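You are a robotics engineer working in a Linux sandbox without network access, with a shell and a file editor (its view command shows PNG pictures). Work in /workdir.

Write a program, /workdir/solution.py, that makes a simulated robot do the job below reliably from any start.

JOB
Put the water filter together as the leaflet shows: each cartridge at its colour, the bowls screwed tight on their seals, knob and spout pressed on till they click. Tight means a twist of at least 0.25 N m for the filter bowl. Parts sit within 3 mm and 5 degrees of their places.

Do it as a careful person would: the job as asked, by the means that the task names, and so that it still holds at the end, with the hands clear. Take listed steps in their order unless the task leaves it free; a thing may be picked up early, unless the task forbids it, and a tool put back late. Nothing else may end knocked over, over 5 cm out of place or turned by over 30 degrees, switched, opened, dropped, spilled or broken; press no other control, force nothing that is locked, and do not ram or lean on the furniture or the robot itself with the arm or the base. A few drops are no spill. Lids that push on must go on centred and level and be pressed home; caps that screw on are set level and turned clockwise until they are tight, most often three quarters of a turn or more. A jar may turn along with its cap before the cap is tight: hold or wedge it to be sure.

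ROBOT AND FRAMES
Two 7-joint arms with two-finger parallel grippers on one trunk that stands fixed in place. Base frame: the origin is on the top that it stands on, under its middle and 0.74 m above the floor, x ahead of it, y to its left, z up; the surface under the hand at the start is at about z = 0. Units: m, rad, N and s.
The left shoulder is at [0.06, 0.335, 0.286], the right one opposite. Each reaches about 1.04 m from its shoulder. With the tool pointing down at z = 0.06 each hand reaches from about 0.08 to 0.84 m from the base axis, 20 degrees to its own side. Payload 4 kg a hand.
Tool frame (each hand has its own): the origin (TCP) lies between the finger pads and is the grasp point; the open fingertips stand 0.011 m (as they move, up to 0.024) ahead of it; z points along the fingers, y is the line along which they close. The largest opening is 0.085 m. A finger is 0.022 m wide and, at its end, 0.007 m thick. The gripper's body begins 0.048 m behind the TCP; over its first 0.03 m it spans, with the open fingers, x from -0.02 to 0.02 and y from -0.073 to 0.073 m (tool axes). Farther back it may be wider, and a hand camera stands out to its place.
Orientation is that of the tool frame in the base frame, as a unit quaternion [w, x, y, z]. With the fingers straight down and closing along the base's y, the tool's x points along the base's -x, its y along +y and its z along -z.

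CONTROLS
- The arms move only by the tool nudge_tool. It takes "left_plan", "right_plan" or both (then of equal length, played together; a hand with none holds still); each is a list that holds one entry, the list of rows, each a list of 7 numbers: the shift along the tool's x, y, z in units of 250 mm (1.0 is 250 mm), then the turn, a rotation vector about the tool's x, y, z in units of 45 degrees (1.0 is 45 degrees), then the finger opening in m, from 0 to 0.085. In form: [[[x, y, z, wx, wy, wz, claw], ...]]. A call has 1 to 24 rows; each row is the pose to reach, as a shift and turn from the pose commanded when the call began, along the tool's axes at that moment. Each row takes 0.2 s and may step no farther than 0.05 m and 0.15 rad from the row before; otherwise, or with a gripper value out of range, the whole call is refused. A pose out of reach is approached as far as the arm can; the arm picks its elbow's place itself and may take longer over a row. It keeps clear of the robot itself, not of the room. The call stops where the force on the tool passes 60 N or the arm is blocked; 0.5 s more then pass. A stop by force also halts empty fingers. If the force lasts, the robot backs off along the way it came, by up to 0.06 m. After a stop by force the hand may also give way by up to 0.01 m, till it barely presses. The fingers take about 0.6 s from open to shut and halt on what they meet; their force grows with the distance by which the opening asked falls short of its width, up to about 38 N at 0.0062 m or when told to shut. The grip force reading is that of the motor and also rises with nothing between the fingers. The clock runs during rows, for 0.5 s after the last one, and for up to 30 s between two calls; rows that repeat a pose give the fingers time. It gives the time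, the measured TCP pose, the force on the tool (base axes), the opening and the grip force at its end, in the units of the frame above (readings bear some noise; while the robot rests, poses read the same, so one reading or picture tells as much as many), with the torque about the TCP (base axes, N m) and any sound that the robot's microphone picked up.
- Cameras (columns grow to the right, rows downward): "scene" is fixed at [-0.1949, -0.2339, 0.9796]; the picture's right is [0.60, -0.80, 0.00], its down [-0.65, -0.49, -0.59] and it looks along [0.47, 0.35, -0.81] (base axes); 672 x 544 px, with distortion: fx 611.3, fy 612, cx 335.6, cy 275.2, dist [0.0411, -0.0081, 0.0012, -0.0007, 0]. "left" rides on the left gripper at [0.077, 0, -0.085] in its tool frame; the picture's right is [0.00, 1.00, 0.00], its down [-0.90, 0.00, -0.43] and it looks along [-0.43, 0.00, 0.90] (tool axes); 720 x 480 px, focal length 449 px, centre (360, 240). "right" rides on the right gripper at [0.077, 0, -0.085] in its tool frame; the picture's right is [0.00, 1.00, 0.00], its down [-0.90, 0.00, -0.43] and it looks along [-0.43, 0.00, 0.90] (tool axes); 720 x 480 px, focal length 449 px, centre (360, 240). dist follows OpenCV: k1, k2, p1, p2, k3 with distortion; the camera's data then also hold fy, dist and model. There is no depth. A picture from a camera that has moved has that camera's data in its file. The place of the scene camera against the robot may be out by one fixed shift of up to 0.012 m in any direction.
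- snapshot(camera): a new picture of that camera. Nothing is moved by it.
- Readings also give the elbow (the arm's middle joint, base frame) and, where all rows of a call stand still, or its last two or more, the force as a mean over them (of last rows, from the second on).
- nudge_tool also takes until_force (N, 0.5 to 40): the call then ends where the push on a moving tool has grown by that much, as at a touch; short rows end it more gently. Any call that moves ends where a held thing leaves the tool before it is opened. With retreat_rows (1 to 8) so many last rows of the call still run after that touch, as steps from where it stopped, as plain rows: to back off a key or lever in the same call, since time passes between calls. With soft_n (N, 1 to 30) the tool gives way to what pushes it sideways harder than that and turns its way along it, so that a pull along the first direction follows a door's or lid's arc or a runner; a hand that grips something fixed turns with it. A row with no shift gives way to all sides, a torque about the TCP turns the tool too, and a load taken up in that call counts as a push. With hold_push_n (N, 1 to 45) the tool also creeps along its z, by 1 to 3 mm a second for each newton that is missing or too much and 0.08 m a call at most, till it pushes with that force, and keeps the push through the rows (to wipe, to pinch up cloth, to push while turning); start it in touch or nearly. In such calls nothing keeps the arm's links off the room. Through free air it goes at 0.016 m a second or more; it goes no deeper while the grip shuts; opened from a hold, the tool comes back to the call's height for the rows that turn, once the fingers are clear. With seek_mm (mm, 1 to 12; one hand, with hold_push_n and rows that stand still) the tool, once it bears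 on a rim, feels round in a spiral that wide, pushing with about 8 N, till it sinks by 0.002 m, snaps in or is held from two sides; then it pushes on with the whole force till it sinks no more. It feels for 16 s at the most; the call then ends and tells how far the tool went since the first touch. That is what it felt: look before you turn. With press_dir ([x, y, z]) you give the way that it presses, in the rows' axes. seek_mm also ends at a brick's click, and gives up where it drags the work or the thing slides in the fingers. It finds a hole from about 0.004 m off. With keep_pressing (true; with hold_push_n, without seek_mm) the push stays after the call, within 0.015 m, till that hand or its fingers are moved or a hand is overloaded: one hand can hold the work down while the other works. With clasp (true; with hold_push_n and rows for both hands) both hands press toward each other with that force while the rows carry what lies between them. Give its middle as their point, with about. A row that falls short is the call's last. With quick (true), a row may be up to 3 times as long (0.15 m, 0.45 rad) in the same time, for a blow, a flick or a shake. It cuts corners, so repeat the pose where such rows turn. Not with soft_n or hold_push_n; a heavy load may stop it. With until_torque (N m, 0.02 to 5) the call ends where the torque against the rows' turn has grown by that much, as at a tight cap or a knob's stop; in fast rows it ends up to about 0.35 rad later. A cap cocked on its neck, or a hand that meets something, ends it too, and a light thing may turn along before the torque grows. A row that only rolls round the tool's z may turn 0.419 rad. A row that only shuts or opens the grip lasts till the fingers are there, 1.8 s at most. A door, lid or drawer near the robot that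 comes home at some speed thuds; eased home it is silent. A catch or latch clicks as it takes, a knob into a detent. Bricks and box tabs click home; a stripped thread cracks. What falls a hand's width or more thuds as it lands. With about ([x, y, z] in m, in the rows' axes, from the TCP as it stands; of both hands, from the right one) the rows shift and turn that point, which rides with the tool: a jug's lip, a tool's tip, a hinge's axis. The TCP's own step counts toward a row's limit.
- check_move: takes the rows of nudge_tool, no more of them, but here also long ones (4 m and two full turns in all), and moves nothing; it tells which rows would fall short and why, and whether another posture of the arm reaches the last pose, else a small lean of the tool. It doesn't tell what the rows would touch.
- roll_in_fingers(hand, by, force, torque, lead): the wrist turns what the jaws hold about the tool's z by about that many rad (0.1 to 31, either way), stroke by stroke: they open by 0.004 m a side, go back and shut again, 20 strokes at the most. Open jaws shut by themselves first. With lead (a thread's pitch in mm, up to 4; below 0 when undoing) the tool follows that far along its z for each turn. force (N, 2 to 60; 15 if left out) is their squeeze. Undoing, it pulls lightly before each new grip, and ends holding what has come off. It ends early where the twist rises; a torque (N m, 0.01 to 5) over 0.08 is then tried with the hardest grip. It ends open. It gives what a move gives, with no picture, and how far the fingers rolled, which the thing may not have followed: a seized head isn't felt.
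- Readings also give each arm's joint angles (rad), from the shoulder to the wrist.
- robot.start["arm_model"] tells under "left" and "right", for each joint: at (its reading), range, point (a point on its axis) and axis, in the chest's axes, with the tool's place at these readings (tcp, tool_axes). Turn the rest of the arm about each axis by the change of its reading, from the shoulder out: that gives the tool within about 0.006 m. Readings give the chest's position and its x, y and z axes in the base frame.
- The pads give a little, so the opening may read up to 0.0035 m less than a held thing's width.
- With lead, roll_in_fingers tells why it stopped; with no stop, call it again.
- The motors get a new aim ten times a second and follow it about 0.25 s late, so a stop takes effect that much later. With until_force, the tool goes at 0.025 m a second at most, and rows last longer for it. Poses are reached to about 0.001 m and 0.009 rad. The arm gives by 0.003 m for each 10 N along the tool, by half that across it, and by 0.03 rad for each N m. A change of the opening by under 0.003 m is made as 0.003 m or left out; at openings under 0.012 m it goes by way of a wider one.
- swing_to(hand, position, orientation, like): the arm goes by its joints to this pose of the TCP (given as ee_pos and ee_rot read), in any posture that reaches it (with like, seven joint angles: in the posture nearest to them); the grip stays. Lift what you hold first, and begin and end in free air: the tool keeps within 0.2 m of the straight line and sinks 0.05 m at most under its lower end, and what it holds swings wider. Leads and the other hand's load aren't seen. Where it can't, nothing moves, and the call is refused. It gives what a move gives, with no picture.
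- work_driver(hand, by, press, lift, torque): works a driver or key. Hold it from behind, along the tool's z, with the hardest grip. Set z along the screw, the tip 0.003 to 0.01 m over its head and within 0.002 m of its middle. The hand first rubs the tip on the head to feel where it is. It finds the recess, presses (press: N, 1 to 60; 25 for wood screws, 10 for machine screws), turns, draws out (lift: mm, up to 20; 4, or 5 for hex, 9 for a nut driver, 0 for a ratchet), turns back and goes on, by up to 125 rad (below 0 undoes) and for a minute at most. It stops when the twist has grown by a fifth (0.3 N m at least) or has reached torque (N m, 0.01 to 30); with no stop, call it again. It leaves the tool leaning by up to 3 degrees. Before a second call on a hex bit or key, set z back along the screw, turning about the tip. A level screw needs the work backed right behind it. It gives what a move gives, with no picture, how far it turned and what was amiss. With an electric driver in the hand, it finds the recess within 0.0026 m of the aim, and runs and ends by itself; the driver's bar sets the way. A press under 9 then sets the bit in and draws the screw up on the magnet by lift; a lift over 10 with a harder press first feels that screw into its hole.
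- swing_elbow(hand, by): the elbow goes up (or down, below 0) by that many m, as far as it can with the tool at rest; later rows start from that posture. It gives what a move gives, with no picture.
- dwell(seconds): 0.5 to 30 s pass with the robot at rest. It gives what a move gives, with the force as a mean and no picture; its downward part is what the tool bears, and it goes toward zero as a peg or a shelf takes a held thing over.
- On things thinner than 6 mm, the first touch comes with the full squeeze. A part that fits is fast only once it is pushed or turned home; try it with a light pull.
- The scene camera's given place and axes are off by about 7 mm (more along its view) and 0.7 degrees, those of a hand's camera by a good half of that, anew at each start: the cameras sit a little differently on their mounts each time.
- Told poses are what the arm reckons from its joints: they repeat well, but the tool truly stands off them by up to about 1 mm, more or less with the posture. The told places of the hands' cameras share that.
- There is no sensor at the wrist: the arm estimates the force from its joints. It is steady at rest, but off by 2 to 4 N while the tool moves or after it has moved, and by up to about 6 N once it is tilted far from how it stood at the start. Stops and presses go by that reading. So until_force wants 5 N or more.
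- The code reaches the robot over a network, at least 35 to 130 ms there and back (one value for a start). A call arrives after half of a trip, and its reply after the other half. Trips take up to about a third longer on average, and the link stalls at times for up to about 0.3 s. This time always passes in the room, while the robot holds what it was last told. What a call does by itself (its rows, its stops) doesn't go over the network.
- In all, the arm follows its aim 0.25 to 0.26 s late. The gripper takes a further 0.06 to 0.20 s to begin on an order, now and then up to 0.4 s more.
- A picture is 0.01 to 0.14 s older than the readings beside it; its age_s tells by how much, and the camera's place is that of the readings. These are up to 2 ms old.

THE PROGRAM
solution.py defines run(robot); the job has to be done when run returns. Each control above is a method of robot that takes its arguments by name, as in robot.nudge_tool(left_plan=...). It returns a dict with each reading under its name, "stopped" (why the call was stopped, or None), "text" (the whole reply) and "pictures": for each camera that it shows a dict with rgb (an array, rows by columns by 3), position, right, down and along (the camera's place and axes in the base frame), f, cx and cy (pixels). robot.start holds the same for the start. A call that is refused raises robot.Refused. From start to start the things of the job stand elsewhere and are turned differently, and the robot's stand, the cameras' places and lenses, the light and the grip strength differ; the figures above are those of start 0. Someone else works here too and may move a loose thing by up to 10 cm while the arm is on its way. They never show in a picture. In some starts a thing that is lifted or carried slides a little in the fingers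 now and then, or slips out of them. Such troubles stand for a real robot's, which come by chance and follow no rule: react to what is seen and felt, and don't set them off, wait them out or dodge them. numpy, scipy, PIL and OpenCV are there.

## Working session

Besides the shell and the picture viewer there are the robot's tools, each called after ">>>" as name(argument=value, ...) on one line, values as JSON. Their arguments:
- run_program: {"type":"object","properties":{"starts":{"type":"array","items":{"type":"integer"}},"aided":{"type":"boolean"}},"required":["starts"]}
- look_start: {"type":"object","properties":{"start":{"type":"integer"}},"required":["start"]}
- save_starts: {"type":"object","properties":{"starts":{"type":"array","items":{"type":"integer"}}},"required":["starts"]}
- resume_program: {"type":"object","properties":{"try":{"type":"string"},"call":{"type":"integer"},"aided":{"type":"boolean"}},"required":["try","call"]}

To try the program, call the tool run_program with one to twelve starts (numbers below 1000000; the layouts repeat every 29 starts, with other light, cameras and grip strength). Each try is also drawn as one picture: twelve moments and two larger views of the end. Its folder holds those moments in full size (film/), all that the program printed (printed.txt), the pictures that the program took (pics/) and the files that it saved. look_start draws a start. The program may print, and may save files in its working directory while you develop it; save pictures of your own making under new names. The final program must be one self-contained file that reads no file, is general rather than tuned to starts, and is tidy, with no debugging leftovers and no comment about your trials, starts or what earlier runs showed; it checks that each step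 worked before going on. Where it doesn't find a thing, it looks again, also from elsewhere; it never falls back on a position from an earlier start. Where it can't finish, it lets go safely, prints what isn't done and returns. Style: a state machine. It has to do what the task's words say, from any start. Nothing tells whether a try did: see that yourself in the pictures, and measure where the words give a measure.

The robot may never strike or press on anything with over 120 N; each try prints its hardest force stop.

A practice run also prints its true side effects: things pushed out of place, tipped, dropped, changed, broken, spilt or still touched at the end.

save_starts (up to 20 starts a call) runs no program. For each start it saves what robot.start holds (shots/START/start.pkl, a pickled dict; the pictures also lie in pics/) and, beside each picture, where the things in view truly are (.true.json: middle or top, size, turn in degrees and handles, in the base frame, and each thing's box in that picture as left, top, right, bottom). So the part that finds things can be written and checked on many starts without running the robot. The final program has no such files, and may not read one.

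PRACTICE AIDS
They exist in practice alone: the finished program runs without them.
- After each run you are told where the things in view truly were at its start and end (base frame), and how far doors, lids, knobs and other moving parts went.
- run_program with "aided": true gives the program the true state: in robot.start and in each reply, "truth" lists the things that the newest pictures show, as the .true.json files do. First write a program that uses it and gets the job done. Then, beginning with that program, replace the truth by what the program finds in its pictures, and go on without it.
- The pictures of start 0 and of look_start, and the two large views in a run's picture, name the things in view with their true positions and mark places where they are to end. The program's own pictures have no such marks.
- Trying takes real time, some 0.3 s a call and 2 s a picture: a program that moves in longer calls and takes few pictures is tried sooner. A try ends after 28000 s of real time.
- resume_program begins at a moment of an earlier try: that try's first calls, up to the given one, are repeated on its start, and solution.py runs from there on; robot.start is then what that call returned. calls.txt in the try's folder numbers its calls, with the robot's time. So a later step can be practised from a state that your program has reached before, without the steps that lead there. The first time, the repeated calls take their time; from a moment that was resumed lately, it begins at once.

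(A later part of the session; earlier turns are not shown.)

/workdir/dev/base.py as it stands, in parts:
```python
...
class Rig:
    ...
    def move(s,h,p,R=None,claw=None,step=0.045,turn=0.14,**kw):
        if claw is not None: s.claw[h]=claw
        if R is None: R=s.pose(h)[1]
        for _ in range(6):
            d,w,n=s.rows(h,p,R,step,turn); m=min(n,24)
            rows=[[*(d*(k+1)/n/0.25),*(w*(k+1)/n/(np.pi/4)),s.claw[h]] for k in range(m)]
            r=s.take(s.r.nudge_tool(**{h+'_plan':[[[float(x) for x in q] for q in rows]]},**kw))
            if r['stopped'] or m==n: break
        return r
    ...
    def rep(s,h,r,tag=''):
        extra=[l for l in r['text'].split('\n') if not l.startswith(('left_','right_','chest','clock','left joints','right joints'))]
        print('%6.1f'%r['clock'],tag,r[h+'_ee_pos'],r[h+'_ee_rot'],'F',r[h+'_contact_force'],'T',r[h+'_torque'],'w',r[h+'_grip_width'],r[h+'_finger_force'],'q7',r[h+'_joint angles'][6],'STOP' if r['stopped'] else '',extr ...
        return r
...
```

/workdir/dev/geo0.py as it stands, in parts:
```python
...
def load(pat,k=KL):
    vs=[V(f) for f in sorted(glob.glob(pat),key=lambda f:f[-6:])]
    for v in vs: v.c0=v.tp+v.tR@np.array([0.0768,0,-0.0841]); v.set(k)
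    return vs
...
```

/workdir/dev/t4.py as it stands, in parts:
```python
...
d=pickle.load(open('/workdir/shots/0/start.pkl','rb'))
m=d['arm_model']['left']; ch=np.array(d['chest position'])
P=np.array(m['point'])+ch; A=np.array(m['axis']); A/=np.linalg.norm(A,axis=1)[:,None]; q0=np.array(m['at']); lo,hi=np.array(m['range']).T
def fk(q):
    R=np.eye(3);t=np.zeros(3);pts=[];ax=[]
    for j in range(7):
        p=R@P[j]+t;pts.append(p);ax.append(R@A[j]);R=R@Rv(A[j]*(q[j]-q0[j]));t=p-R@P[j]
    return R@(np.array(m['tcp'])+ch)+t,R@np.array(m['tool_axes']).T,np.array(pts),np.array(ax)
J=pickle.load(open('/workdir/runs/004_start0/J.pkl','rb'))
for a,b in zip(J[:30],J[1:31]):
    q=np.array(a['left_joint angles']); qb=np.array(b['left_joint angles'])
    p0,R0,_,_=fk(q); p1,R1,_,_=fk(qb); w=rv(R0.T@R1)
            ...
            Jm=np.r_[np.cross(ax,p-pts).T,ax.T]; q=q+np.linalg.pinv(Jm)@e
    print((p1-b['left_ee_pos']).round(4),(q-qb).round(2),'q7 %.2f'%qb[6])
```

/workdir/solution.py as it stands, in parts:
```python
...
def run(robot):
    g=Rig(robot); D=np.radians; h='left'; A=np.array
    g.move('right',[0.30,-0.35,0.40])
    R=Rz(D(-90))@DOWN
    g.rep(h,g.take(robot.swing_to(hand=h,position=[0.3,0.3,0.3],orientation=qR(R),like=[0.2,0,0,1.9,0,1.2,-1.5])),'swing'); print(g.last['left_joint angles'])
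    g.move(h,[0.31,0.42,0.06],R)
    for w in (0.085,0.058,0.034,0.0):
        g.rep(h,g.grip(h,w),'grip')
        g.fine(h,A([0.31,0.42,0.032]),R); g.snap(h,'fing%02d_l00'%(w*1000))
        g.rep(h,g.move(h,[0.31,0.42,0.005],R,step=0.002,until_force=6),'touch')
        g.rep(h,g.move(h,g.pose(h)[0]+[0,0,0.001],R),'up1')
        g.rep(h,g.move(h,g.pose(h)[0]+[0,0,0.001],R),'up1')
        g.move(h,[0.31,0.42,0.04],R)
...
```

View /workdir/view/m0.png

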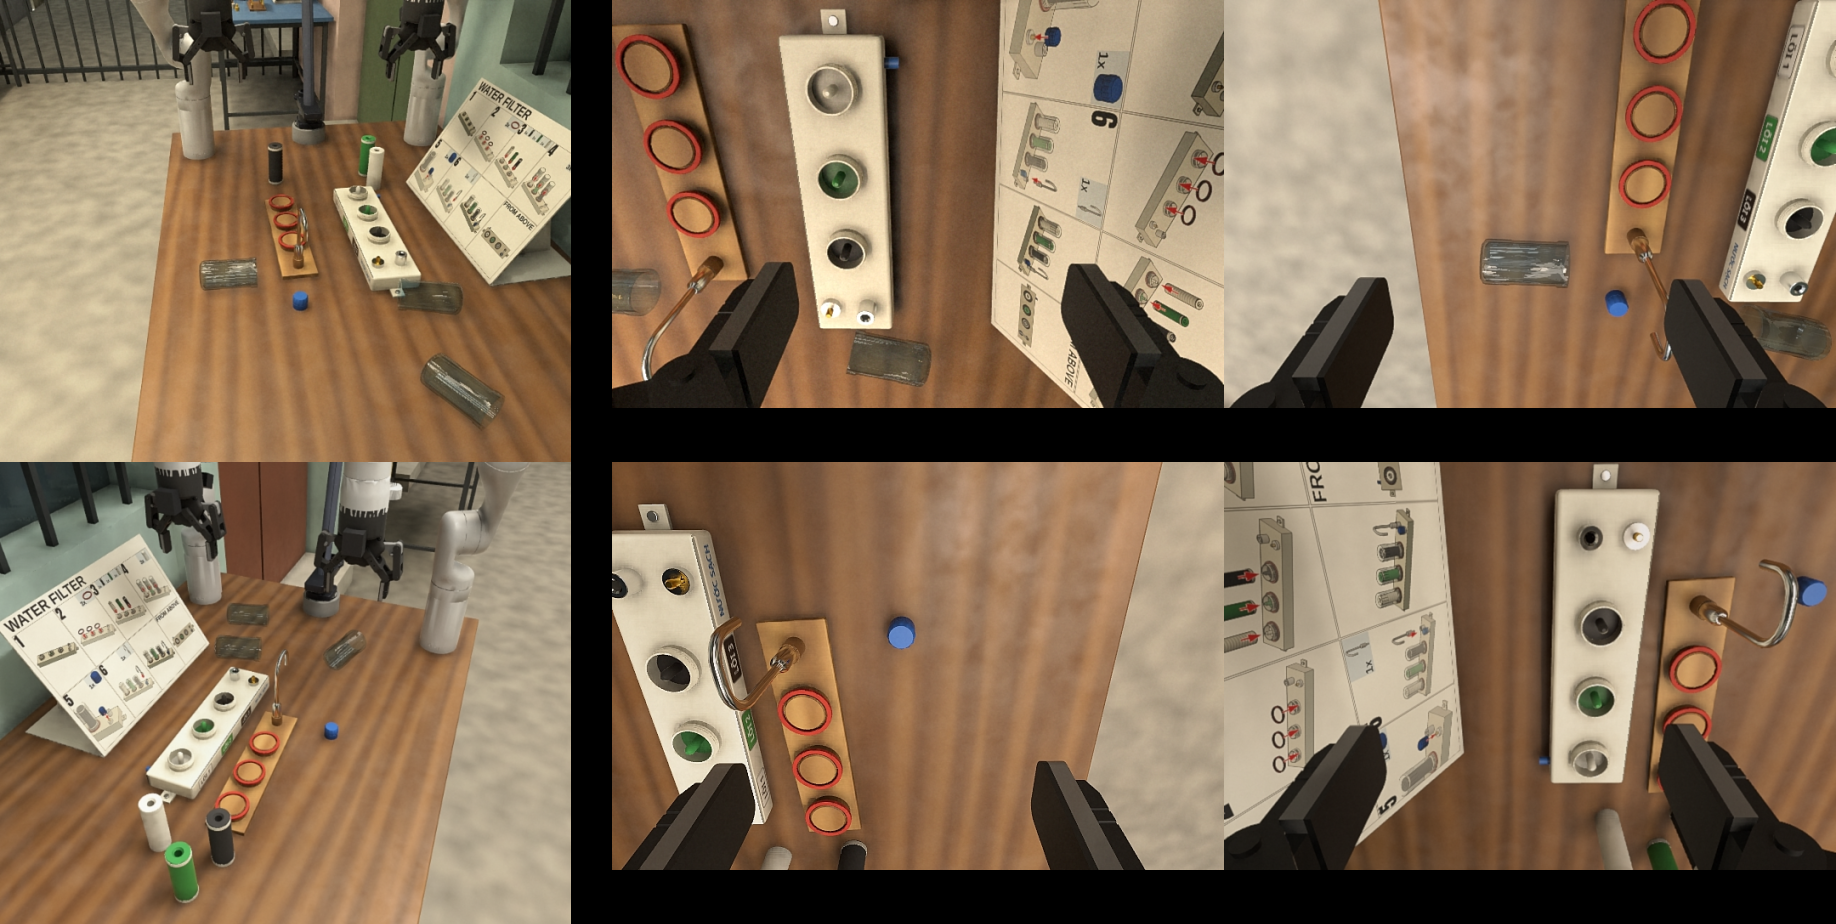

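```bash
mkdir -p /workdir/src; cd /workdir/src; cat > 10_geometry.py <<'E'
# ---------------------------------------------------------------- geometry
# Poses are 4 x 4 matrices. Every helper takes stacks of its arguments too.

UP = np.array([0.0, 0.0, 1.0])
DOWNWARD = np.diag([-1.0, 1.0, -1.0])
HANDS = ("left", "right")


class Setback(Exception):
    """A step did not work as planned; the job looks again and goes on."""


def norm(v):
    return np.linalg.norm(v, axis=-1)


def unit(v):
    v = np.asarray(v, float)
    return v / np.maximum(norm(v), 1e-12)[..., None]


def wrap(angle):
    return (angle + np.pi) % (2 * np.pi) - np.pi


def turn(vector):
    vector = np.asarray(vector, float)
    flat = Rotation.from_rotvec(vector.reshape(-1, 3)).as_matrix()
    return flat.reshape(vector.shape[:-1] + (3, 3))


def turn_vector(matrix):
    flat = Rotation.from_matrix(matrix.reshape(-1, 3, 3)).as_rotvec()
    return flat.reshape(matrix.shape[:-2] + (3,))


def spin(angle):
    return turn(np.multiply.outer(angle, UP))


def lean(angle):
    return turn(np.multiply.outer(angle, [0.0, 1.0, 0.0]))


def least_turn(a, b):
    """The smallest rotation vector that takes direction a to direction b."""
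    cross = np.cross(a, b)
    angle = np.arctan2(norm(cross), np.sum(a * b, axis=-1))
    return unit(cross + [0.0, 1e-11, 0.0]) * angle[..., None]


def pose(position=(0.0, 0.0, 0.0), axes=np.eye(3)):
    position, axes = np.asarray(position, float), np.asarray(axes, float)
    shape = np.broadcast_shapes(position.shape[:-1], axes.shape[:-2])
    out = np.zeros(shape + (4, 4))
    out[..., :3, :3], out[..., :3, 3], out[..., 3, 3] = axes, position, 1.0
    return out


def origin(frame):
    return frame[..., :3, 3]


def axis(frame, index=2):
    return frame[..., :3, index]


def heading(vector):
    return np.arctan2(vector[..., 1], vector[..., 0])


def slant(frame):
    """The angle between a frame's z axis and straight up."""
    return np.arccos(np.clip(frame[..., 2, 2], -1.0, 1.0))


def shifted(frame, shift):
    return pose(origin(frame) + shift, frame[..., :3, :3])


def raised(frame, height):
    return shifted(frame, np.multiply.outer(height, UP))


def carry(frame, points):
    """Points given in a frame, in the frame's parent."""
    points = np.asarray(points, float)
    if points.ndim == 1:
        return frame[..., :3, :3] @ points + origin(frame)
    return points @ np.swapaxes(frame[..., :3, :3], -1, -2) + origin(frame)[..., None, :]


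def inverse(frame):
    return np.linalg.inv(frame)


def between(a, b, share):
    """Poses on the straight way from a to b."""
    share = np.asarray(share, float)[..., None]
    twist = turn_vector(np.swapaxes(a[..., :3, :3], -1, -2) @ b[..., :3, :3])
    return pose(origin(a) + share * (origin(b) - origin(a)), a[..., :3, :3] @ turn(share * twist))


def apart(a, b):
    """The distance and the angle between two poses."""
    relative = inverse(a) @ b
    return norm(origin(relative)), norm(turn_vector(relative[..., :3, :3]))


class Rod:
    """A solid cylinder."""

    def __init__(self, a, b, radius):
        a, b = np.asarray(a, float), np.asarray(b, float)
        self.middle, self.axis, self.half, self.radius = (a + b) / 2, unit(b - a), norm(b - a) / 2, radius
        self.bound = math.hypot(self.half, radius)

    def distance(self, points):
        offset = points - self.middle
        along = offset @ self.axis
        side = np.sqrt(np.maximum(np.einsum("...i,...i", offset, offset) - along ** 2, 0.0)) - self.radius
        end = np.abs(along) - self.half
        return np.hypot(np.maximum(side, 0.0), np.maximum(end, 0.0)) + np.minimum(np.maximum(side, end), 0.0)


class Block:
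    """A solid box between two corners given in a frame."""

    def __init__(self, frame, low, high):
        low, high = np.asarray(low, float), np.asarray(high, float)
        self.middle, self.axes, self.half = carry(frame, (low + high) / 2), frame[:3, :3], (high - low) / 2
        self.bound = norm(self.half)

    def distance(self, points):
        over = np.abs((points - self.middle) @ self.axes) - self.half
        return norm(np.maximum(over, 0.0)) + np.minimum(over.max(axis=-1), 0.0)


def clearance(centres, radii, solids, care=0.06):
    """The least gap between sets of balls (..., n, 3) and the solids, counted up to care."""
    flat = centres.reshape(-1, 3)
    sizes = np.broadcast_to(radii, centres.shape[:-1]).ravel()
    gap = np.full(len(flat), care)
    square = np.einsum("ij,ij->i", flat, flat)
    for solid in solids:
        reach = solid.bound + care + sizes
        near = np.flatnonzero(square - 2 * flat @ solid.middle + solid.middle @ solid.middle < reach * reach)
        gap[near] = np.minimum(gap[near], solid.distance(flat[near]) - sizes[near])
    return gap.reshape(centres.shape[:-1]).min(axis=-1)


E
cat > 20_arm.py <<'E'
# ---------------------------------------------------------------- the arms

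FULL_OPENING = 0.085
WRIST_BACK = 0.3095
CAMERA_PLACE = np.array([0.0768, 0.0, -0.0845])
CAMERA_AXES = lean(-math.asin(0.43)) @ spin(np.pi / 2)
MAST = [Rod([0, 0, 0], [0, 0, 0.05], 0.052), Block(pose(), [-0.12, -0.03, 0.0], [0.05, 0.03, 0.13]),
        Rod([-0.01, 0, 0.1], [-0.01, 0, 1.1], 0.035)]


def fingertip(opening):
    """How far the fingertips stand ahead of the TCP."""
    side = max(opening / 2 - 0.0049, 0.0)
    return min(math.sqrt(0.0571 ** 2 - side ** 2) - 0.032, 0.024)


def hand_balls(opening):
    """Balls (x, y, z, radius) that fill the hand and the wrist; those of the fingertips come first."""
    tip, half = fingertip(opening), opening / 2
    pairs = [(x, half + 0.0035, tip - back, 0.0037) for x in (-0.008, 0.008) for back in (0.0037, 0.014)]
    pairs += [(x, half + 0.007, tip - 0.027, 0.007) for x in (-0.005, 0.005)]
    pairs += [(0.0, half + 0.013, tip - 0.045, 0.016), (0.0, 0.033 + opening / 4, -0.062, 0.021),
              (0.0, 0.018, -0.069, 0.021), (0.0, 0.04, -0.095, 0.024), (0.052, 0.022, -0.17, 0.03)]
    balls = [(x, sign * y, z, r) for x, y, z, r in pairs for sign in (-1, 1)]
    balls += [(0.085, 0.0, -0.1, 0.028), (0.0, 0.0, -0.115, 0.042)]
    balls += [(0.0, 0.0, -back, 0.048) for back in (0.155, 0.205, 0.255, WRIST_BACK)]
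    return np.array(balls)


class Chain:
    """The kinematics of one arm, for many postures at once."""

    def __init__(self, model, chest):
        self.rest = np.array(model["at"])
        self.low, self.high = np.array(model["range"]).T
        self.points = carry(chest, model["point"])
        self.axes = unit(np.array(model["axis"]) @ chest[:3, :3].T)
        self.tool = chest @ pose(model["tcp"], np.array(model["tool_axes"]).T)
        self.shoulder = np.append(self.points[0, :2], self.points[1, 2])
        self.cross = np.swapaxes(np.cross(self.axes[:, None], np.eye(3)), 1, 2)

    def forward(self, joints):
        """The tool's poses, and the joints' points and axes."""
        change = joints - self.rest
        sines, cosines = np.sin(change)[..., None, None], np.cos(change)[..., None, None]
        turns = np.eye(3) + sines * self.cross + (1 - cosines) * (self.cross @ self.cross)
        points, axes = np.empty((2, len(joints), 7, 3))
        rotation, shift = np.eye(3), np.zeros(3)
        for j in range(7):
            points[:, j], axes[:, j] = rotation @ self.points[j] + shift, rotation @ self.axes[j]
            rotation = rotation @ turns[:, j]
            shift = points[:, j] - rotation @ self.points[j]
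        return pose(shift, rotation) @ self.tool, points, axes

    def step(self, joints, goals, damping, pull=None):
        """One least-motion step toward the goals, and the error before it."""
        tool, points, axes = self.forward(joints)
        twist = turn_vector(goals[:, :3, :3] @ np.swapaxes(tool[:, :3, :3], 1, 2))
        error = np.concatenate([origin(goals) - origin(tool), 0.3 * twist], axis=1)
        moves = np.concatenate([np.cross(axes, origin(tool)[:, None] - points), 0.3 * axes], axis=2)
        free = np.zeros_like(joints) if pull is None else pull
        wanted = error - np.einsum("kj,kji->ki", free, moves)
        gram = np.swapaxes(moves, 1, 2) @ moves + damping ** 2 * np.eye(6)
        change = free + (moves @ np.linalg.solve(gram, wanted[..., None]))[..., 0]
        return joints + change / np.maximum(np.abs(change).max(axis=1, keepdims=True) / 0.5, 1.0), norm(error)

    def solve(self, goals):
        """Elbow-up postures for tool poses, and the room left to their joints (negative out of reach)."""
        wrist = origin(goals) - WRIST_BACK * axis(goals)
        joints = np.tile([0.0, 0.4, 0.0, 1.7, 0.0, 1.0, 0.0], (len(goals), 1))
        joints[:, 0] = heading(wrist - self.shoulder) * np.sign(self.axes[0, 2])
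        for count in range(26):
            tool, _, axes = self.forward(joints)
            upright = turn(least_turn(axis(tool), axis(goals)))
            roll = turn_vector(goals[:, :3, :3] @ np.swapaxes(upright @ tool[:, :3, :3], 1, 2))
            sense = np.sum(axes[:, 6] * axis(tool), axis=1)
            joints[:, 6] = wrap(joints[:, 6] + sense * np.sum(roll * axis(goals), axis=1))
            pull = -0.5 * joints * np.eye(7)[2] if count < 20 else None
            joints, error = self.step(joints, goals, 0.03 if count < 12 else 0.008, pull)
        return joints, np.where(error < 0.001, self.room(joints), -1.0)

    def follow(self, joints, paths):
        """The postures that the arm takes along paths (k, n, 4, 4), and how far it falls short."""
        joints = np.broadcast_to(joints, (len(paths), 7))
        postures, short = np.empty(paths.shape[:2] + (7,)), np.empty(paths.shape[:2])
        for i in range(paths.shape[1]):
            for _ in range(3):
                joints, short[:, i] = self.step(joints, paths[:, i], 0.004)
            postures[:, i] = joints
        return postures, short

    def room(self, joints):
        """How far, in rad, postures are from the nearest end of a joint or from a stretched arm."""
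        ends = np.minimum(joints - self.low, self.high - joints).min(axis=-1)
        return np.minimum(ends, (joints[..., 3] - 0.15) / 2)

    def link_balls(self, joints):
        """The centres of balls that fill the upper arm and the forearm."""
        points = self.forward(joints.reshape(-1, 7))[1]
        shares = np.linspace(0.25, 1.0, 5)[:, None]
        links = [points[:, a, None] + shares * (points[:, b, None] - points[:, a, None]) for a, b in ((1, 3), (3, 5))]
        return np.concatenate(links, axis=1).reshape(joints.shape[:-1] + (10, 3))

    def pedestal(self):
        return Rod(self.shoulder * [1, 1, 0], self.shoulder + 0.05 * UP, 0.052)

    def solids(self, joints):
        tool, points, _ = (part[0] for part in self.forward(joints[None]))
        return [self.pedestal(), Rod(points[1], points[3] + 0.05 * unit(points[3] - points[1]), 0.058),
                Rod(points[3], points[5] + 0.04 * unit(points[5] - points[3]), 0.055),
                Rod(points[5], carry(tool, [0, 0, -0.15]), 0.05),
                Block(tool, [-0.04, -0.075, -0.2], [0.11, 0.075, 0.02])]

    def arcs(self, start, goal, long_roll, progress):
        """Poses from start to goal whose wrist circles the shoulder, rolling the short or the long way."""
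        wrists = [origin(end) - WRIST_BACK * axis(end) - self.shoulder for end in (start, goal)]
        bearings, radii = [heading(w) for w in wrists], [norm(w[:2]) for w in wrists]
        first, last = (spin(-bearing) @ end[:3, :3] for bearing, end in zip(bearings, (start, goal)))
        swing = least_turn(first[:, 2], last[:, 2])
        roll = turn_vector((turn(swing) @ first).T @ last)[2]
        roll -= long_roll * math.copysign(2 * np.pi, roll)
        bearing = bearings[0] + progress * wrap(bearings[1] - bearings[0])
        axes = spin(bearing) @ turn(np.multiply.outer(progress, swing)) @ first @ spin(progress * roll)
        radius = radii[0] + progress * (radii[1] - radii[0])
        places = self.shoulder + radius[..., None] * axis(spin(bearing), 0) + WRIST_BACK * axis(axes)
        places[..., 2] = start[2, 3] + progress * (goal[2, 3] - start[2, 3])
        return pose(places, axes)


class Arm:
    """One arm of the robot: its readings and its moves."""

    def __init__(self, rig, name):
        start = rig.reading
        self.rig, self.name = rig, name
        self.chain = Chain(start["arm_model"][name], pose(start["chest position"], np.array(start["chest axes"]).T))
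        self.opening = FULL_OPENING
        self.load = np.zeros((0, 4))

    def read(self, quantity):
        return np.array(self.rig.reading[f"{self.name}_{quantity}"], float)

    @property
    def tool(self):
        return pose(self.read("ee_pos"), Rotation.from_quat(np.roll(self.read("ee_rot"), -1)).as_matrix())

    @property
    def joints(self):
        return self.read("joint angles")

    @property
    def width(self):
        return float(self.read("grip_width"))

    @property
    def squeeze(self):
        return float(self.read("finger_force"))

    @property
    def other(self):
        return self.rig.arms[HANDS[1 - HANDS.index(self.name)]]

    def rows(self, poses):
        relative = inverse(self.tool) @ poses
        twists = turn_vector(relative[:, :3, :3])
        for i in range(1, len(twists)):
            around = twists[i] - 2 * np.pi * unit(twists[i])
            if norm(around - twists[i - 1]) < norm(twists[i] - twists[i - 1]):
                twists[i] = around
        table = np.column_stack([origin(relative) / 0.25, twists / (np.pi / 4), np.full(len(poses), self.opening)])
        return {f"{self.name}_plan": [table.tolist()]}

    def command(self, control, **arguments):
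        try:
            reply = getattr(self.rig.robot, control)(**arguments)
        except self.rig.robot.Refused as refusal:
            raise Setback(f"{control} was refused: {refusal}") from None
        if "left_ee_pos" in reply:
            self.rig.reading = reply
        return reply

    def nudge(self, poses, **options):
        return self.command("nudge_tool", **self.rows(poses), **options)

    def grip(self, opening, rows=1):
        self.opening = float(np.clip(opening, 0.0, FULL_OPENING))
        return self.nudge(np.tile(self.tool, (rows, 1, 1)))

    def play(self, path, step=0.045, twist=0.135, **options):
        """Goes along a path in even rows; returns the reply of the last call."""
        path = np.concatenate([self.tool[None], path])
        lengths, angles = apart(path[:-1], path[1:])
        clock = np.append(0.0, np.cumsum(np.maximum(np.maximum(lengths / step, angles / twist), 1e-6)))
        count = math.ceil(clock[-1])
        where = np.interp(np.arange(1, count + 1) * clock[-1] / count, clock, np.arange(len(path)))
        index = np.minimum(where.astype(int), len(path) - 2)
        poses = between(path[index], path[index + 1], where - index)
        for chunk in np.array_split(poses, math.ceil(count / 22)):
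            reply = self.nudge(chunk, **options)
            if reply["stopped"] or "out of reach" in reply["text"]:
                break
        return reply

    def slide(self, goal, step=0.03, **options):
        return self.play(goal[None], step, 0.1, **options)

    def arrive(self, reply, goal, slack=0.006):
        if reply["stopped"]:
            raise Setback(f"the {self.name} hand was stopped: {reply['stopped']}")
        distance, angle = apart(self.tool, goal)
        if distance > slack or angle > 0.04:
            raise Setback(f"the {self.name} hand fell short by {distance:.3f} m and {angle:.2f} rad")

    def hand_gap(self, tools, solids, opening=None, load=None):
        """The gap that the hand and its load keep to the solids and to the robot's fixed parts."""
        balls = np.vstack([hand_balls(self.opening if opening is None else opening),
                           self.load if load is None else load])
        fixed = MAST + [arm.chain.pedestal() for arm in self.rig.arms.values()]
        return clearance(carry(tools, balls[:, :3]), balls[:, 3], solids + fixed)

    def link_gap(self, postures, solids):
        return clearance(self.chain.link_balls(postures), 0.055, solids + MAST + [self.other.chain.pedestal()])

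    def passable(self, path):
        """Whether the robot itself expects to get along the path."""
        picks = np.unique(np.linspace(0, len(path) - 1, 22).round().astype(int))
        return "fall short" not in self.command("check_move", **self.rows(path[picks]))["text"]

    def routes(self, start, joints, goal, solids):
        """Yields clear paths from start to goal with their last postures, the lowest first."""
        solids = solids + self.other.chain.solids(self.other.joints)
        clock = np.linspace(0.0, 1.0, 45)
        hump = np.clip(np.minimum(clock, 1 - clock) / 0.2, 0.0, 1.0)
        progress = np.array([np.clip((clock - a) / (1 - a - b), 0.0, 1.0)
                             for a, b in ((0, 0), (0.2, 0), (0, 0.2), (0.2, 0.2))])
        flat = np.concatenate([self.chain.arcs(start, goal, long_roll, progress) for long_roll in (0, 1)])
        ends = self.hand_gap(np.stack([start, goal]), solids) - 0.002
        away = [norm(origin(flat) - origin(end)) for end in (start, goal)]
        least_room = min(0.05, self.chain.room(joints) - 0.02)
        for climb in (0.0, 0.03, 0.07, 0.12, 0.18, 0.26, 0.34):
            ceiling = max(start[2, 3], goal[2, 3]) + climb
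            rise = hump * (ceiling - flat[..., 2, 3])
            paths = raised(flat, rise)
            needed = np.minimum(0.022, np.minimum(*(end + 0.15 * np.maximum(far, rise - 0.08)
                                                    for end, far in zip(ends, away))))
            paths = paths[(self.hand_gap(paths, solids) >= needed).all(axis=1)]
            if not len(paths):
                continue
            postures, short = self.chain.follow(joints, paths)
            good = (short.max(axis=1) < 0.002) & (self.chain.room(postures).min(axis=1) > least_room)
            good &= np.abs(np.diff(postures, axis=1)).max(axis=(1, 2)) < 0.6
            good &= self.link_gap(postures, solids).min(axis=1) > 0.005
            effort = np.abs(np.diff(postures, axis=1)).sum(axis=(1, 2))
            for k in sorted(np.flatnonzero(good), key=lambda k: effort[k])[:2]:
                yield paths[k], postures[k, -1]

    def travel(self, goal, solids, step=0.045):
        """Takes the hand to a pose through free air; False, with nothing moved, if there is no way."""
        for path, _ in itertools.islice(self.routes(self.tool, self.joints, goal, solids), 5):
            if self.passable(path):
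                self.arrive(self.play(path, step), goal, 0.012)
                return True
        return False

    def swing(self, goal, posture):
        x, y, z, w = Rotation.from_matrix(goal[:3, :3]).as_quat().tolist()
        reply = self.command("swing_to", hand=self.name, position=origin(goal).tolist(),
                             orientation=[w, x, y, z], like=posture.tolist())
        self.arrive(reply, goal)


class Rig:
    """The robot with its latest reading."""

    def __init__(self, robot):
        self.robot, self.reading = robot, robot.start
        self.arms = {name: Arm(self, name) for name in HANDS}


E
cat > 00_head.py <<'E'
"""Puts the water filter together: seals, cartridges, bowls, knob and spout, in the leaflet's order."""

import itertools
import math

import cv2
import numpy as np
from scipy.ndimage import map_coordinates
from scipy.optimize import least_squares
from scipy.spatial.transform import Rotation

E
cd ../dev; cat > fake.py <<'E'
import pickle,sys,glob,time
def lib(parts=None):
    ns={'__name__':'lib'}
    import types
    m=types.ModuleType('lib'); sys.modules['lib']=m
    for f in sorted(glob.glob('/workdir/src/[0-9]*.py')):
        exec(compile(open(f).read(),f,'exec'),m.__dict__)
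    return m
class Fake:
    class Refused(Exception): pass
    def __init__(s,i): s.start=pickle.load(open(f'/workdir/shots/{i}/start.pkl','rb'))
E
cat > t5.py <<'E'
from fake import *
lib(); from lib import *
rig=Rig(Fake(0)); print(CAMERA_AXES.T.round(3), [round(fingertip(w),4) for w in (.085,.058,.034,0)])
for h in HANDS:
    a=rig.arms[h]
    rng=np.random.default_rng(0); K=400
    q=rng.uniform([-1.5,-0.3,0,0.4,-1.2,-1.5,-3],[1.5,1.3,0,2.5,1.2,2.0,3],(K,7))
    T=a.chain.forward(q)[0]; t=time.time(); s,room=a.chain.solve(T); print(h,time.time()-t,(room>0).mean(),np.median(np.abs(s-q).max(1)),(np.abs(s-q).max(1)<0.1).mean())
    print(a.chain.solve(a.tool[None]))
    t=time.time(); g=pose([0.3,0.1 if h=='right' else 0.55,0.15],spin(2.0)@DOWNWARD); r=next(a.routes(a.tool,a.joints,g,[])); print(time.time()-t,r[1].round(2))
E
python3 t5.py
```

```text
[[ 0.     1.     0.   ]
 [-0.903  0.    -0.43 ]
 [-0.43   0.     0.903]] [0.011, 0.0198, 0.0238, 0.024]
left 0.09513282775878906 0.9625 0.018377406551550464 0.6125
(array([[-2.74528393e-01,  2.20824169e-01,  2.83125062e-06,
         1.48838461e+00,  1.59512827e-04,  1.43245187e+00,
        -2.86672449e+00]]), array([0.18760551]))
0.02945423126220703 [-0.59  0.27  0.2   2.13 -0.08  0.74  1.97]
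right 0.09253287315368652 0.9625 0.018330445497110635 0.6125
(array([[ 7.57618209e-01,  2.97025409e-01,  5.37051763e-06,
         1.40894254e+00, -9.52794657e-05,  1.43282974e+00,
         2.38360742e+00]]), array([0.60921026]))
0.028878450393676758 [ 1.47  0.65  0.67  1.6  -0.45  1.05 -1.81]
```

```bash
cd /workdir; cat > dev/x_common.py <<'E'
import pickle
A=np.array; D=np.radians
def rep(a,r,tag=''):
    if r is None: r=a.rig.reading
    h=a.name
    extra=[l[:260] for l in r['text'].split('\n') if not l.startswith(('left_','right_','chest','clock','left joints','right joints'))]
    print('%6.1f'%r['clock'],tag,(origin(a.tool)*1000).round(1).tolist(),'F',r[h+'_contact_force'],'T',r[h+'_torque'],'w',r[h+'_grip_width'],r[h+'_finger_force'],'q7',r[h+'_joint angles'][6],extra or '')
    return r
def snap(a,name,cam=None):
    r=a.rig.robot.snapshot(camera=cam or a.name); p=r['pictures'][cam or a.name]
    pickle.dump(dict(pic=p,truth=r.get('truth'),last={k:v for k,v in a.rig.reading.items() if k not in('pictures',)}),open(name+'_%s00.pkl'%a.name[0],'wb'))
    return r
def truth(a,name,near=None):
    r=a.rig.robot.snapshot(camera=a.name)
    print('     truth',[(t['name'][:5],t['centre'],t['yaw'],t['tilt']) for t in r.get('truth',[]) if name in t['name'] and norm(A(t['centre'])-origin(a.tool))<0.13])
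def fine(a,T):
    r=a.slide(T)
    for _ in range(2):
        d,w=apart(a.tool,T)
        if r['stopped'] or (d<0.0005 and w<0.005): break
        r=a.slide(T)
    return r
def go(a,T,S):
    if not a.travel(T,S): print('NO ROUTE',origin(T)); raise SystemExit
def down(p,yaw,tilt=0): return pose(p,spin(D(yaw))@lean(D(tilt))@DOWNWARD)
def parkx(a,S):
    go(a,down([0.42,0.36*(1 if a.name=='left' else -1),0.62],180,45),S)
LEAF=Block(pose([0.627,0.27,0],spin(D(-97))),[-.21,-.06,0],[.21,.06,.265])
SP=Rod([0.255,0.06,0],[0.255,0.06,0.165],0.045)
E
cat src/00_head.py src/10_geometry.py src/20_arm.py dev/x_common.py > solution.py; cat >> solution.py <<'E'
def run(robot):
    rig=Rig(robot); L,R=rig.arms['left'],rig.arms['right']
    S=[LEAF,SP,Rod([0.177,0.42,0],[0.177,0.42,0.104],0.02),Block(pose(),[0.34,0,0],[0.445,0.38,0.056])]
    parkx(L,S); rep(L,None,'parked')
    a=R; NECK=[[0.395,0.3276],[0.3949,0.2396],[0.3948,0.1515]]
    for k,(s,w) in enumerate([([0.2435,0.3192],0.056),([0.2472,0.2391],0.054),([0.2512,0.1592],0.0565)]):
        n=NECK[k]; a.opening=0.072; yaw=-90
        go(a,down(s+[0.09],yaw),S); fine(a,down(s+[0.037],yaw)); a.grip(0.062)
        rep(a,a.grip(w),'grip'); rep(a,a.slide(down(s+[0.09],yaw)),'lift'); snap(a,'sealC%d'%k); truth(a,'seal')
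        go(a,down(n+[0.085],yaw),S[:2]); fine(a,down(n+[0.075],yaw)); snap(a,'sealD%d'%k)
        rep(a,a.slide(down(n+[0.056],yaw),0.003,until_force=6),'set'); snap(a,'sealE%d'%k); truth(a,'seal')
        a.grip(0.07); a.slide(down(n+[0.12],yaw)); truth(a,'seal')
    parkx(R,S); a=L
    for k,(s,yaw,tilt,yaw2) in enumerate([([0.452,0.5065],-90,0,-90),([0.3256,0.5724],-90,0,-90),([0.177,0.4197],-150,-30,180)]):
        n=NECK[k]; a.opening=0.06
        go(a,down(s+[0.17],yaw,tilt),S); fine(a,down(s+[0.09],yaw,tilt))
        rep(a,a.grip(0.03),'grip'); rep(a,a.slide(down(s+[0.26],yaw,tilt)),'lift'); snap(a,'cartC%d'%k); truth(a,'cart')
        if a.width<0.032: snap(a,'drop'); continue
        if k==2: tilt=-30; yaw2=10
        go(a,down(n+[0.26],yaw2,tilt),S[:2]); fine(a,down(n+[0.16],yaw2,tilt)); truth(a,'cart')
        rep(a,a.slide(down(n+[0.115],yaw2,tilt),0.003,until_force=6),'set'); truth(a,'cart')
        a.grip(0.06); a.slide(down(n+[0.26],yaw2,tilt)); truth(a,'cart')
    parkx(L,S); a=R
    S=[LEAF,SP,Block(pose(),[0.34,0,0],[0.445,0.38,0.056]),Block(pose(),[0.37,0.13,0],[0.42,0.35,0.14])]
    a.opening=0.085
    B=pose([0.413,-0.061,0.0285],spin(D(4))@lean(np.pi/2))@pose([0,0,-0.0535])
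    G=pose([0,0,0.085],spin(0)@lean(D(-80))@DOWNWARD)
    print((B@G).round(3))
    go(a,raised(B@G,0.1),S); fine(a,B@G); rep(a,a.grip(0.05),'grip'); rep(a,a.slide(raised(B@G,0.15)),'lift'); snap(a,'bowlC'); truth(a,'bowl')
    B2=pose([0.55,-0.1,0.0],spin(D(25)))
    go(a,raised(B2@G,0.04),S); print(a.joints); truth(a,'bowl'); snap(a,'bowlD')
    rep(a,a.slide(raised(B2@G,-0.004),0.003,until_force=6),'set'); truth(a,'bowl')
    a.grip(0.085); a.slide(a.tool@pose([0,0,-0.08])); snap(a,'bowlE'); truth(a,'bowl')
    go(a,down([0.55,-0.1,0.2],-90),S+[Rod([0.55,-0.1,0],[0.55,-0.1,0.107],0.03)]); snap(a,'bowlF'); truth(a,'bowl')
E
```

```text
(no output)
```

>>> run_program(starts=[0], aided=true)

```text
start 0: the program ran to its end; ended at 0 s after 0 calls; force stops 0; side effects: none; picture: runs/006_start0/film.png
truly, at the start (base frame, m): rubber seal middle [0.244, 0.319, 0.023], turned -87.0 degrees; white cartridge middle [0.452, 0.507, 0.052], turned -85.0 degrees; rubber seal middle [0.248, 0.24, 0.023], turned -87.0 degrees; green cartridge middle [0.326, 0.573, 0.052], turned 80.0 degrees; rubber seal middle [0.252, 0.16, 0.023], turned -87.0 degrees; black cartridge middle [0.177, 0.42, 0.052], turned -42.0 degrees; filter bowl middle [0.193, -0.097, 0.028], turned -83.0 degrees; filter bowl middle [0.413, -0.061, 0.028], turned 94.0 degrees; filter bowl middle [0.447, -0.258, 0.028], turned 146.0 degrees; spout middle [0.257, 0.055, 0.086], turned 3.0 degrees; tap knob middle [0.12, 0.05, 0.013], turned 103.0 degrees; leaflet middle [0.627, 0.27, 0.133], turned -97.0 degrees; parts board middle [0.249, 0.208, 0.016], turned -87.0 degrees
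truly, at the end (base frame, m): rubber seal middle [0.244, 0.319, 0.023], turned -87.0 degrees; white cartridge middle [0.452, 0.507, 0.052], turned -85.0 degrees; rubber seal middle [0.248, 0.24, 0.023], turned -87.0 degrees; green cartridge middle [0.326, 0.573, 0.052], turned 80.0 degrees; rubber seal middle [0.252, 0.16, 0.023], turned -87.0 degrees; black cartridge middle [0.177, 0.42, 0.052], turned -42.0 degrees; filter bowl middle [0.193, -0.097, 0.028], turned -83.0 degrees; filter bowl middle [0.413, -0.061, 0.028], turned 94.0 degrees; filter bowl middle [0.447, -0.258, 0.028], turned 146.0 degrees; spout middle [0.257, 0.055, 0.086], turned 3.0 degrees; tap knob middle [0.12, 0.05, 0.013], turned 103.0 degrees; leaflet middle [0.627, 0.27, 0.133], turned -97.0 degrees; parts board middle [0.249, 0.208, 0.016], turned -87.0 degrees
NO ROUTE [0.42 0.36 0.62]
```

```bash
cd /workdir/dev; cat > t5.py <<'E'
from fake import *
lib(); from lib import *
exec(open('x_common.py').read())
rig=Rig(Fake(0)); a=rig.arms['left']
for p,t in [([0.42,0.36,0.62],45),([0.5,0.36,0.62],60),([0.5,0.36,0.62],50),([0.45,0.36,0.55],45),([0.45,0.36,0.45],25),([0.45,0.36,0.5],25),([0.55,0.36,0.5],25)]:
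    g=down(p,180,t); print(p,t,[x.round(2) for x in a.chain.solve(g[None])], next(a.routes(a.tool,a.joints,g,[LEAF]),[0,None])[1])
E
python3 t5.py
```

```text
[0.42, 0.36, 0.62] 45 [array([[-0.23, -0.31, -0.  ,  1.38, -0.16,  1.31,  0.2 ]]), array([0.61])] None
[0.5, 0.36, 0.62] 60 [array([[-0.19, -0.31, -0.  ,  1.59, -0.22,  0.83,  0.24]]), array([0.72])] None
[0.5, 0.36, 0.62] 50 [array([[-0.15, -0.2 , -0.  ,  1.38, -0.13,  1.1 ,  0.16]]), array([0.61])] None
[0.45, 0.36, 0.55] 45 [array([[-0.19, -0.31, -0.  ,  1.62, -0.15,  1.06,  0.2 ]]), array([0.73])] [ 0.30337727 -0.33921746  0.26007814  1.62413444  0.11590302  1.06015597
 -0.03645005]
[0.45, 0.36, 0.45] 25 [array([[-0.12, -0.12, -0.  ,  1.61, -0.05,  1.22,  0.13]]), array([0.73])] [ 0.17769318 -0.13493761  0.24533104  1.61486703  0.00208874  1.22242231
  0.07277866]
[0.45, 0.36, 0.5] 25 [array([[-0.12, -0.1 , -0.  ,  1.43, -0.05,  1.38,  0.12]]), array([0.64])] [ 0.13455005 -0.11261791  0.21187856  1.43596043 -0.01086475  1.38083649
  0.08127426]
[0.55, 0.36, 0.5] 25 [array([[-0.09,  0.13, -0.  ,  1.19, -0.04,  1.39,  0.09]]), array([0.52])] [-0.04948355  0.13299088  0.04579345  1.18841413 -0.04631997  1.38588377
  0.09234744]
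```

```bash
cd /workdir; python3 - <<'E'
s=open('src/20_arm.py').read()
s=s.replace("""            ceiling = max(start[2, 3], goal[2, 3]) + climb
            rise = hump * (ceiling - flat[..., 2, 3])
""","""            rise = hump * np.maximum(min(start[2, 3], goal[2, 3]) + climb - flat[..., 2, 3], 0.0)
""").replace("(0.0, 0.03, 0.07, 0.12, 0.18, 0.26, 0.34)","(0.0, 0.03, 0.06, 0.1, 0.15, 0.21, 0.28, 0.36)")
open('src/20_arm.py','w').write(s)
s=open('solution.py').read(); open('dev/x_run.py','w').write(s[s.index('def run(robot)'):])
E
cat > dev/xb.sh <<'E'
cd /workdir; cat src/00_head.py src/10_geometry.py src/20_arm.py dev/x_common.py dev/x_run.py > solution.py
E
sh dev/xb.sh
```

```text
(no output)
```

>>> run_program(starts=[0], aided=true)

```text
start 0: the program ran to its end; ended at 15 s after 13 calls; force stops 0; side effects: none; picture: runs/007_start0/film.png
truly, at the start (base frame, m): rubber seal middle [0.244, 0.319, 0.023], turned -87.0 degrees; white cartridge middle [0.452, 0.507, 0.052], turned -85.0 degrees; rubber seal middle [0.248, 0.24, 0.023], turned -87.0 degrees; green cartridge middle [0.326, 0.573, 0.052], turned 80.0 degrees; rubber seal middle [0.252, 0.16, 0.023], turned -87.0 degrees; black cartridge middle [0.177, 0.42, 0.052], turned -42.0 degrees; filter bowl middle [0.193, -0.097, 0.028], turned -83.0 degrees; filter bowl middle [0.413, -0.061, 0.028], turned 94.0 degrees; filter bowl middle [0.447, -0.258, 0.028], turned 146.0 degrees; spout middle [0.257, 0.055, 0.086], turned 3.0 degrees; tap knob middle [0.12, 0.05, 0.013], turned 103.0 degrees; leaflet middle [0.627, 0.27, 0.133], turned -97.0 degrees; parts board middle [0.249, 0.208, 0.016], turned -87.0 degrees
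truly, at the end (base frame, m): rubber seal middle [0.246, 0.321, 0.023], turned -86.0 degrees; white cartridge middle [0.452, 0.507, 0.052], turned -85.0 degrees; rubber seal middle [0.248, 0.24, 0.023], turned -87.0 degrees; green cartridge middle [0.326, 0.573, 0.052], turned 80.0 degrees; rubber seal middle [0.252, 0.16, 0.023], turned -87.0 degrees; black cartridge middle [0.177, 0.42, 0.052], turned -42.0 degrees; filter bowl middle [0.193, -0.097, 0.028], turned -83.0 degrees; filter bowl middle [0.413, -0.061, 0.028], turned 94.0 degrees; filter bowl middle [0.447, -0.258, 0.028], turned 146.0 degrees; spout middle [0.257, 0.055, 0.086], turned 3.0 degrees; tap knob middle [0.12, 0.05, 0.013], turned 103.0 degrees; parts board middle [0.249, 0.208, 0.016], turned -87.0 degrees; leaflet middle [0.627, 0.27, 0.133], turned -97.0 degrees
   6.0 parked [421.4, 360.2, 620.5] F [-4.2, 2.0, -2.0] T [-0.06, -0.44, -0.22] w 0.0851 0.1 q7 -0.098 
  13.3 grip [243.2, 318.8, 37.1] F [-0.5, 0.5, 2.8] T [0.01, -0.11, 0.02] w 0.0581 5.7 q7 0.365 
  14.6 lift [244.7, 319.0, 89.8] F [0.0, 1.5, 1.2] T [-0.16, -0.04, 0.01] w 0.056 0.1 q7 0.379 ['stopped in row 2 (right hand): the held thing left the tool; the commanded pose is now the measured one']
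     truth [('rubbe', [0.246, 0.321, 0.023], -86.0, 5), ('rubbe', [0.248, 0.24, 0.023], -87.0, 0)]
NO ROUTE [0.395  0.3276 0.085 ]
```

```bash
cd /workdir; cut -c1-330 runs/007_start0/printed.txt
```

```text
   6.0 parked [421.4, 360.2, 620.5] F [-4.2, 2.0, -2.0] T [-0.06, -0.44, -0.22] w 0.0851 0.1 q7 -0.098 
  13.3 grip [243.2, 318.8, 37.1] F [-0.5, 0.5, 2.8] T [0.01, -0.11, 0.02] w 0.0581 5.7 q7 0.365 
  14.6 lift [244.7, 319.0, 89.8] F [0.0, 1.5, 1.2] T [-0.16, -0.04, 0.01] w 0.056 0.1 q7 0.379 ['stopped in row 2 (right hand): the held thing left the tool; the commanded pose is now the measured one']
     truth [('rubbe', [0.246, 0.321, 0.023], -86.0, 5), ('rubbe', [0.248, 0.24, 0.023], -87.0, 0)]
NO ROUTE [0.395  0.3276 0.085 ]
```

```bash
cd /workdir; python3 - <<'E'
s=open('dev/x_run.py').read()
a=s.index("    for k,(s,w) in"); b=s.index("    for k,(s,yaw,tilt,yaw2)")
s=s[:a]+'''    for k,(s,w,yaw,tilt) in [(2,([0.2512,0.1592],0.0565,-90,0)),(1,([0.2472,0.2391],0.054,-90,0)),(0,([0.2435,0.3192],0.056,180,-22))]:
        if k==0: parkx(R,S); a=L
        n=NECK[k]; a.opening=0.072
        G=down([0,0,0],yaw,tilt)@pose([0,0,-0.0145]); at=lambda xy,z: shifted(G,xy+[z])
        go(a,at(s,0.08),S); fine(a,at(s,0.0225)); a.grip(0.062)
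        rep(a,a.grip(w),'grip'); rep(a,a.slide(at(s,0.08),0.015),'lift'); snap(a,'sealC%d'%k); truth(a,'seal')
        go(a,at(n,0.075),S[:2]); fine(a,at(n,0.06)); snap(a,'sealD%d'%k); truth(a,'seal')
        rep(a,a.slide(at(n,0.0415+0.003*(k==0)),0.003,until_force=6),'set'); snap(a,'sealE%d'%k); truth(a,'seal')
        a.grip(0.07); a.slide(at(n,0.1)); truth(a,'seal')
'''+s[b:]
s=s.replace("(-150,-30,180)","(-150,-30,180)")
open('dev/x_run.py','w').write(s)
E
sh dev/xb.sh
```

```text
(no output)
```

>>> run_program(starts=[29], aided=true)

```text
start 29: the program ran to its end; ended at 165 s after 148 calls; force stops 0; side effects: wf bowl1 is still touched; picture: runs/008_start29/film.png
truly, at the start (base frame, m): rubber seal middle [0.244, 0.319, 0.023], turned -87.0 degrees; white cartridge middle [0.453, 0.507, 0.052], turned -85.0 degrees; rubber seal middle [0.248, 0.239, 0.023], turned -87.0 degrees; green cartridge middle [0.326, 0.573, 0.052], turned 80.0 degrees; rubber seal middle [0.252, 0.16, 0.023], turned -87.0 degrees; black cartridge middle [0.177, 0.42, 0.052], turned -42.0 degrees; filter bowl middle [0.193, -0.097, 0.028], turned -83.0 degrees; filter bowl middle [0.413, -0.061, 0.028], turned 94.0 degrees; filter bowl middle [0.447, -0.258, 0.028], turned 146.0 degrees; spout middle [0.257, 0.055, 0.086], turned 3.0 degrees; tap knob middle [0.12, 0.05, 0.013], turned 103.0 degrees; leaflet middle [0.627, 0.27, 0.133], turned -97.0 degrees; parts board middle [0.249, 0.208, 0.016], turned -87.0 degrees
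truly, at the end (base frame, m): rubber seal middle [0.243, 0.32, 0.023], turned -86.0 degrees; white cartridge middle [0.395, 0.328, 0.086], turned -86.0 degrees; rubber seal middle [0.248, 0.239, 0.023], turned -87.0 degrees; green cartridge middle [0.395, 0.24, 0.086], turned 80.0 degrees; rubber seal middle [0.251, 0.159, 0.023], turned -87.0 degrees; black cartridge middle [0.395, 0.152, 0.086], turned 119.0 degrees; filter bowl middle [0.193, -0.097, 0.028], turned -83.0 degrees; filter bowl middle [0.413, -0.061, 0.178], turned 94.0 degrees; filter bowl middle [0.447, -0.258, 0.028], turned 146.0 degrees; spout middle [0.257, 0.055, 0.086], turned 3.0 degrees; tap knob middle [0.12, 0.05, 0.013], turned 103.0 degrees; parts board middle [0.249, 0.208, 0.016], turned -87.0 degrees; leaflet middle [0.627, 0.27, 0.133], turned -97.0 degrees
451.9, 506.5, 90.0] F [0.6, -1.5, -0.5] T [0.36, -0.04, 0.02] w 0.0348 22.0 q7 -0.525 
  78.2 lift [452.0, 506.2, 260.0] F [-0.6, 0.8, -1.1] T [-0.01, -0.13, 0.0] w 0.0348 22.8 q7 -0.763 
     truth [('white', [0.451, 0.507, 0.222], -86.0, 0)]
     truth [('white', [0.395, 0.328, 0.122], -85.0, 0)]
  87.6 set [394.5, 327.9, 124.2] F [0.0, 1.2, 0.5] T [-0.15, 0.05, -0.07] w 0.0348 22.0 q7 -1.037 ["stopped in row 15 (left hand): the force on the tool changed by as much as was asked; the commanded pose now lies on the row's line, as far along as the tool got"]
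     truth [('white', [0.395, 0.329, 0.086], -86.0, 1)]
     truth []
  99.2 grip [324.9, 572.2, 89.7] F [0.8, 0.3, 0.4] T [-0.07, -0.01, -0.02] w 0.0356 23.2 q7 -0.185 
 101.2 lift [325.5, 572.9, 261.1] F [0.0, 0.5, -0.9] T [-0.08, 0.08, -0.16] w 0.0356 22.4 q7 -0.52 
     truth [('green', [0.325, 0.573, 0.223], 80.0, 1)]
     truth [('white', [0.395, 0.328, 0.086], -86.0, 0), ('green', [0.395, 0.24, 0.123], 80.0, 0)]
 112.4 set [395.7, 239.6, 123.8] F [0.3, -0.3, 1.1] T [0.07, -0.02, 0.04] w 0.0356 22.4 q7 -1.344 ["stopped in row 15 (left hand): the force on the tool changed by as much as was asked; the commanded pose now lies on the row's line, as far along as the tool got"]
     truth [('white', [0.395, 0.328, 0.086], -86.0, 0), ('green', [0.395, 0.24, 0.086], 80.0, 0)]
     truth []
 123.8 grip [177.1, 420.1, 90.6] F [0.4, -0.2, 0.4] T [0.18, -0.06, -0.21] w 0.0344 21.6 q7 0.358 
 125.6 lift [176.9, 418.5, 260.2] F [1.4, -1.6, -2.9] T [0.14, 0.15, -0.34] w 0.0344 22.6 q7 0.115 
     truth [('black', [0.177, 0.419, 0.221], -41.0, 1)]
     truth [('green', [0.395, 0.24, 0.086], 80.0, 0), ('black', [0.395, 0.152, 0.122], 118.0, 1)]
 139.7 set [395.1, 151.5, 124.9] F [2.0, 1.2, 0.0] T [0.03, 0.16, 0.0] w 0.0344 22.1 q7 0.904 ["stopped in row 15 (left hand): the force on the tool changed by as much as was asked; the commanded pose now lies on the row's line, as far along as the tool got"]
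     truth [('green', [0.395, 0.24, 0.086], 80.0, 0), ('black', [0.395, 0.152, 0.086], 119.0, 0)]
     truth []
[[-0.982 -0.07  -0.173  0.444]
 [-0.069  0.998 -0.012 -0.059]
 [ 0.174  0.    -0.985  0.029]
 [ 0.     0.     0.     1.   ]]
 161.7 grip [444.7, -59.1, 28.4] F [-1.7, 0.2, 2.2] T [-0.09, -0.03, -0.03] w 0.056 29.5 q7 2.798 
 164.3 lift [444.0, -58.9, 178.3] F [-0.3, -0.7, -2.1] T [0.1, 0.27, -0.16] w 0.056 29.4 q7 2.735 
     truth [('filte', [0.413, -0.061, 0.178], 94.0, 90)]
NO ROUTE [ 0.55  -0.1    0.125]
```

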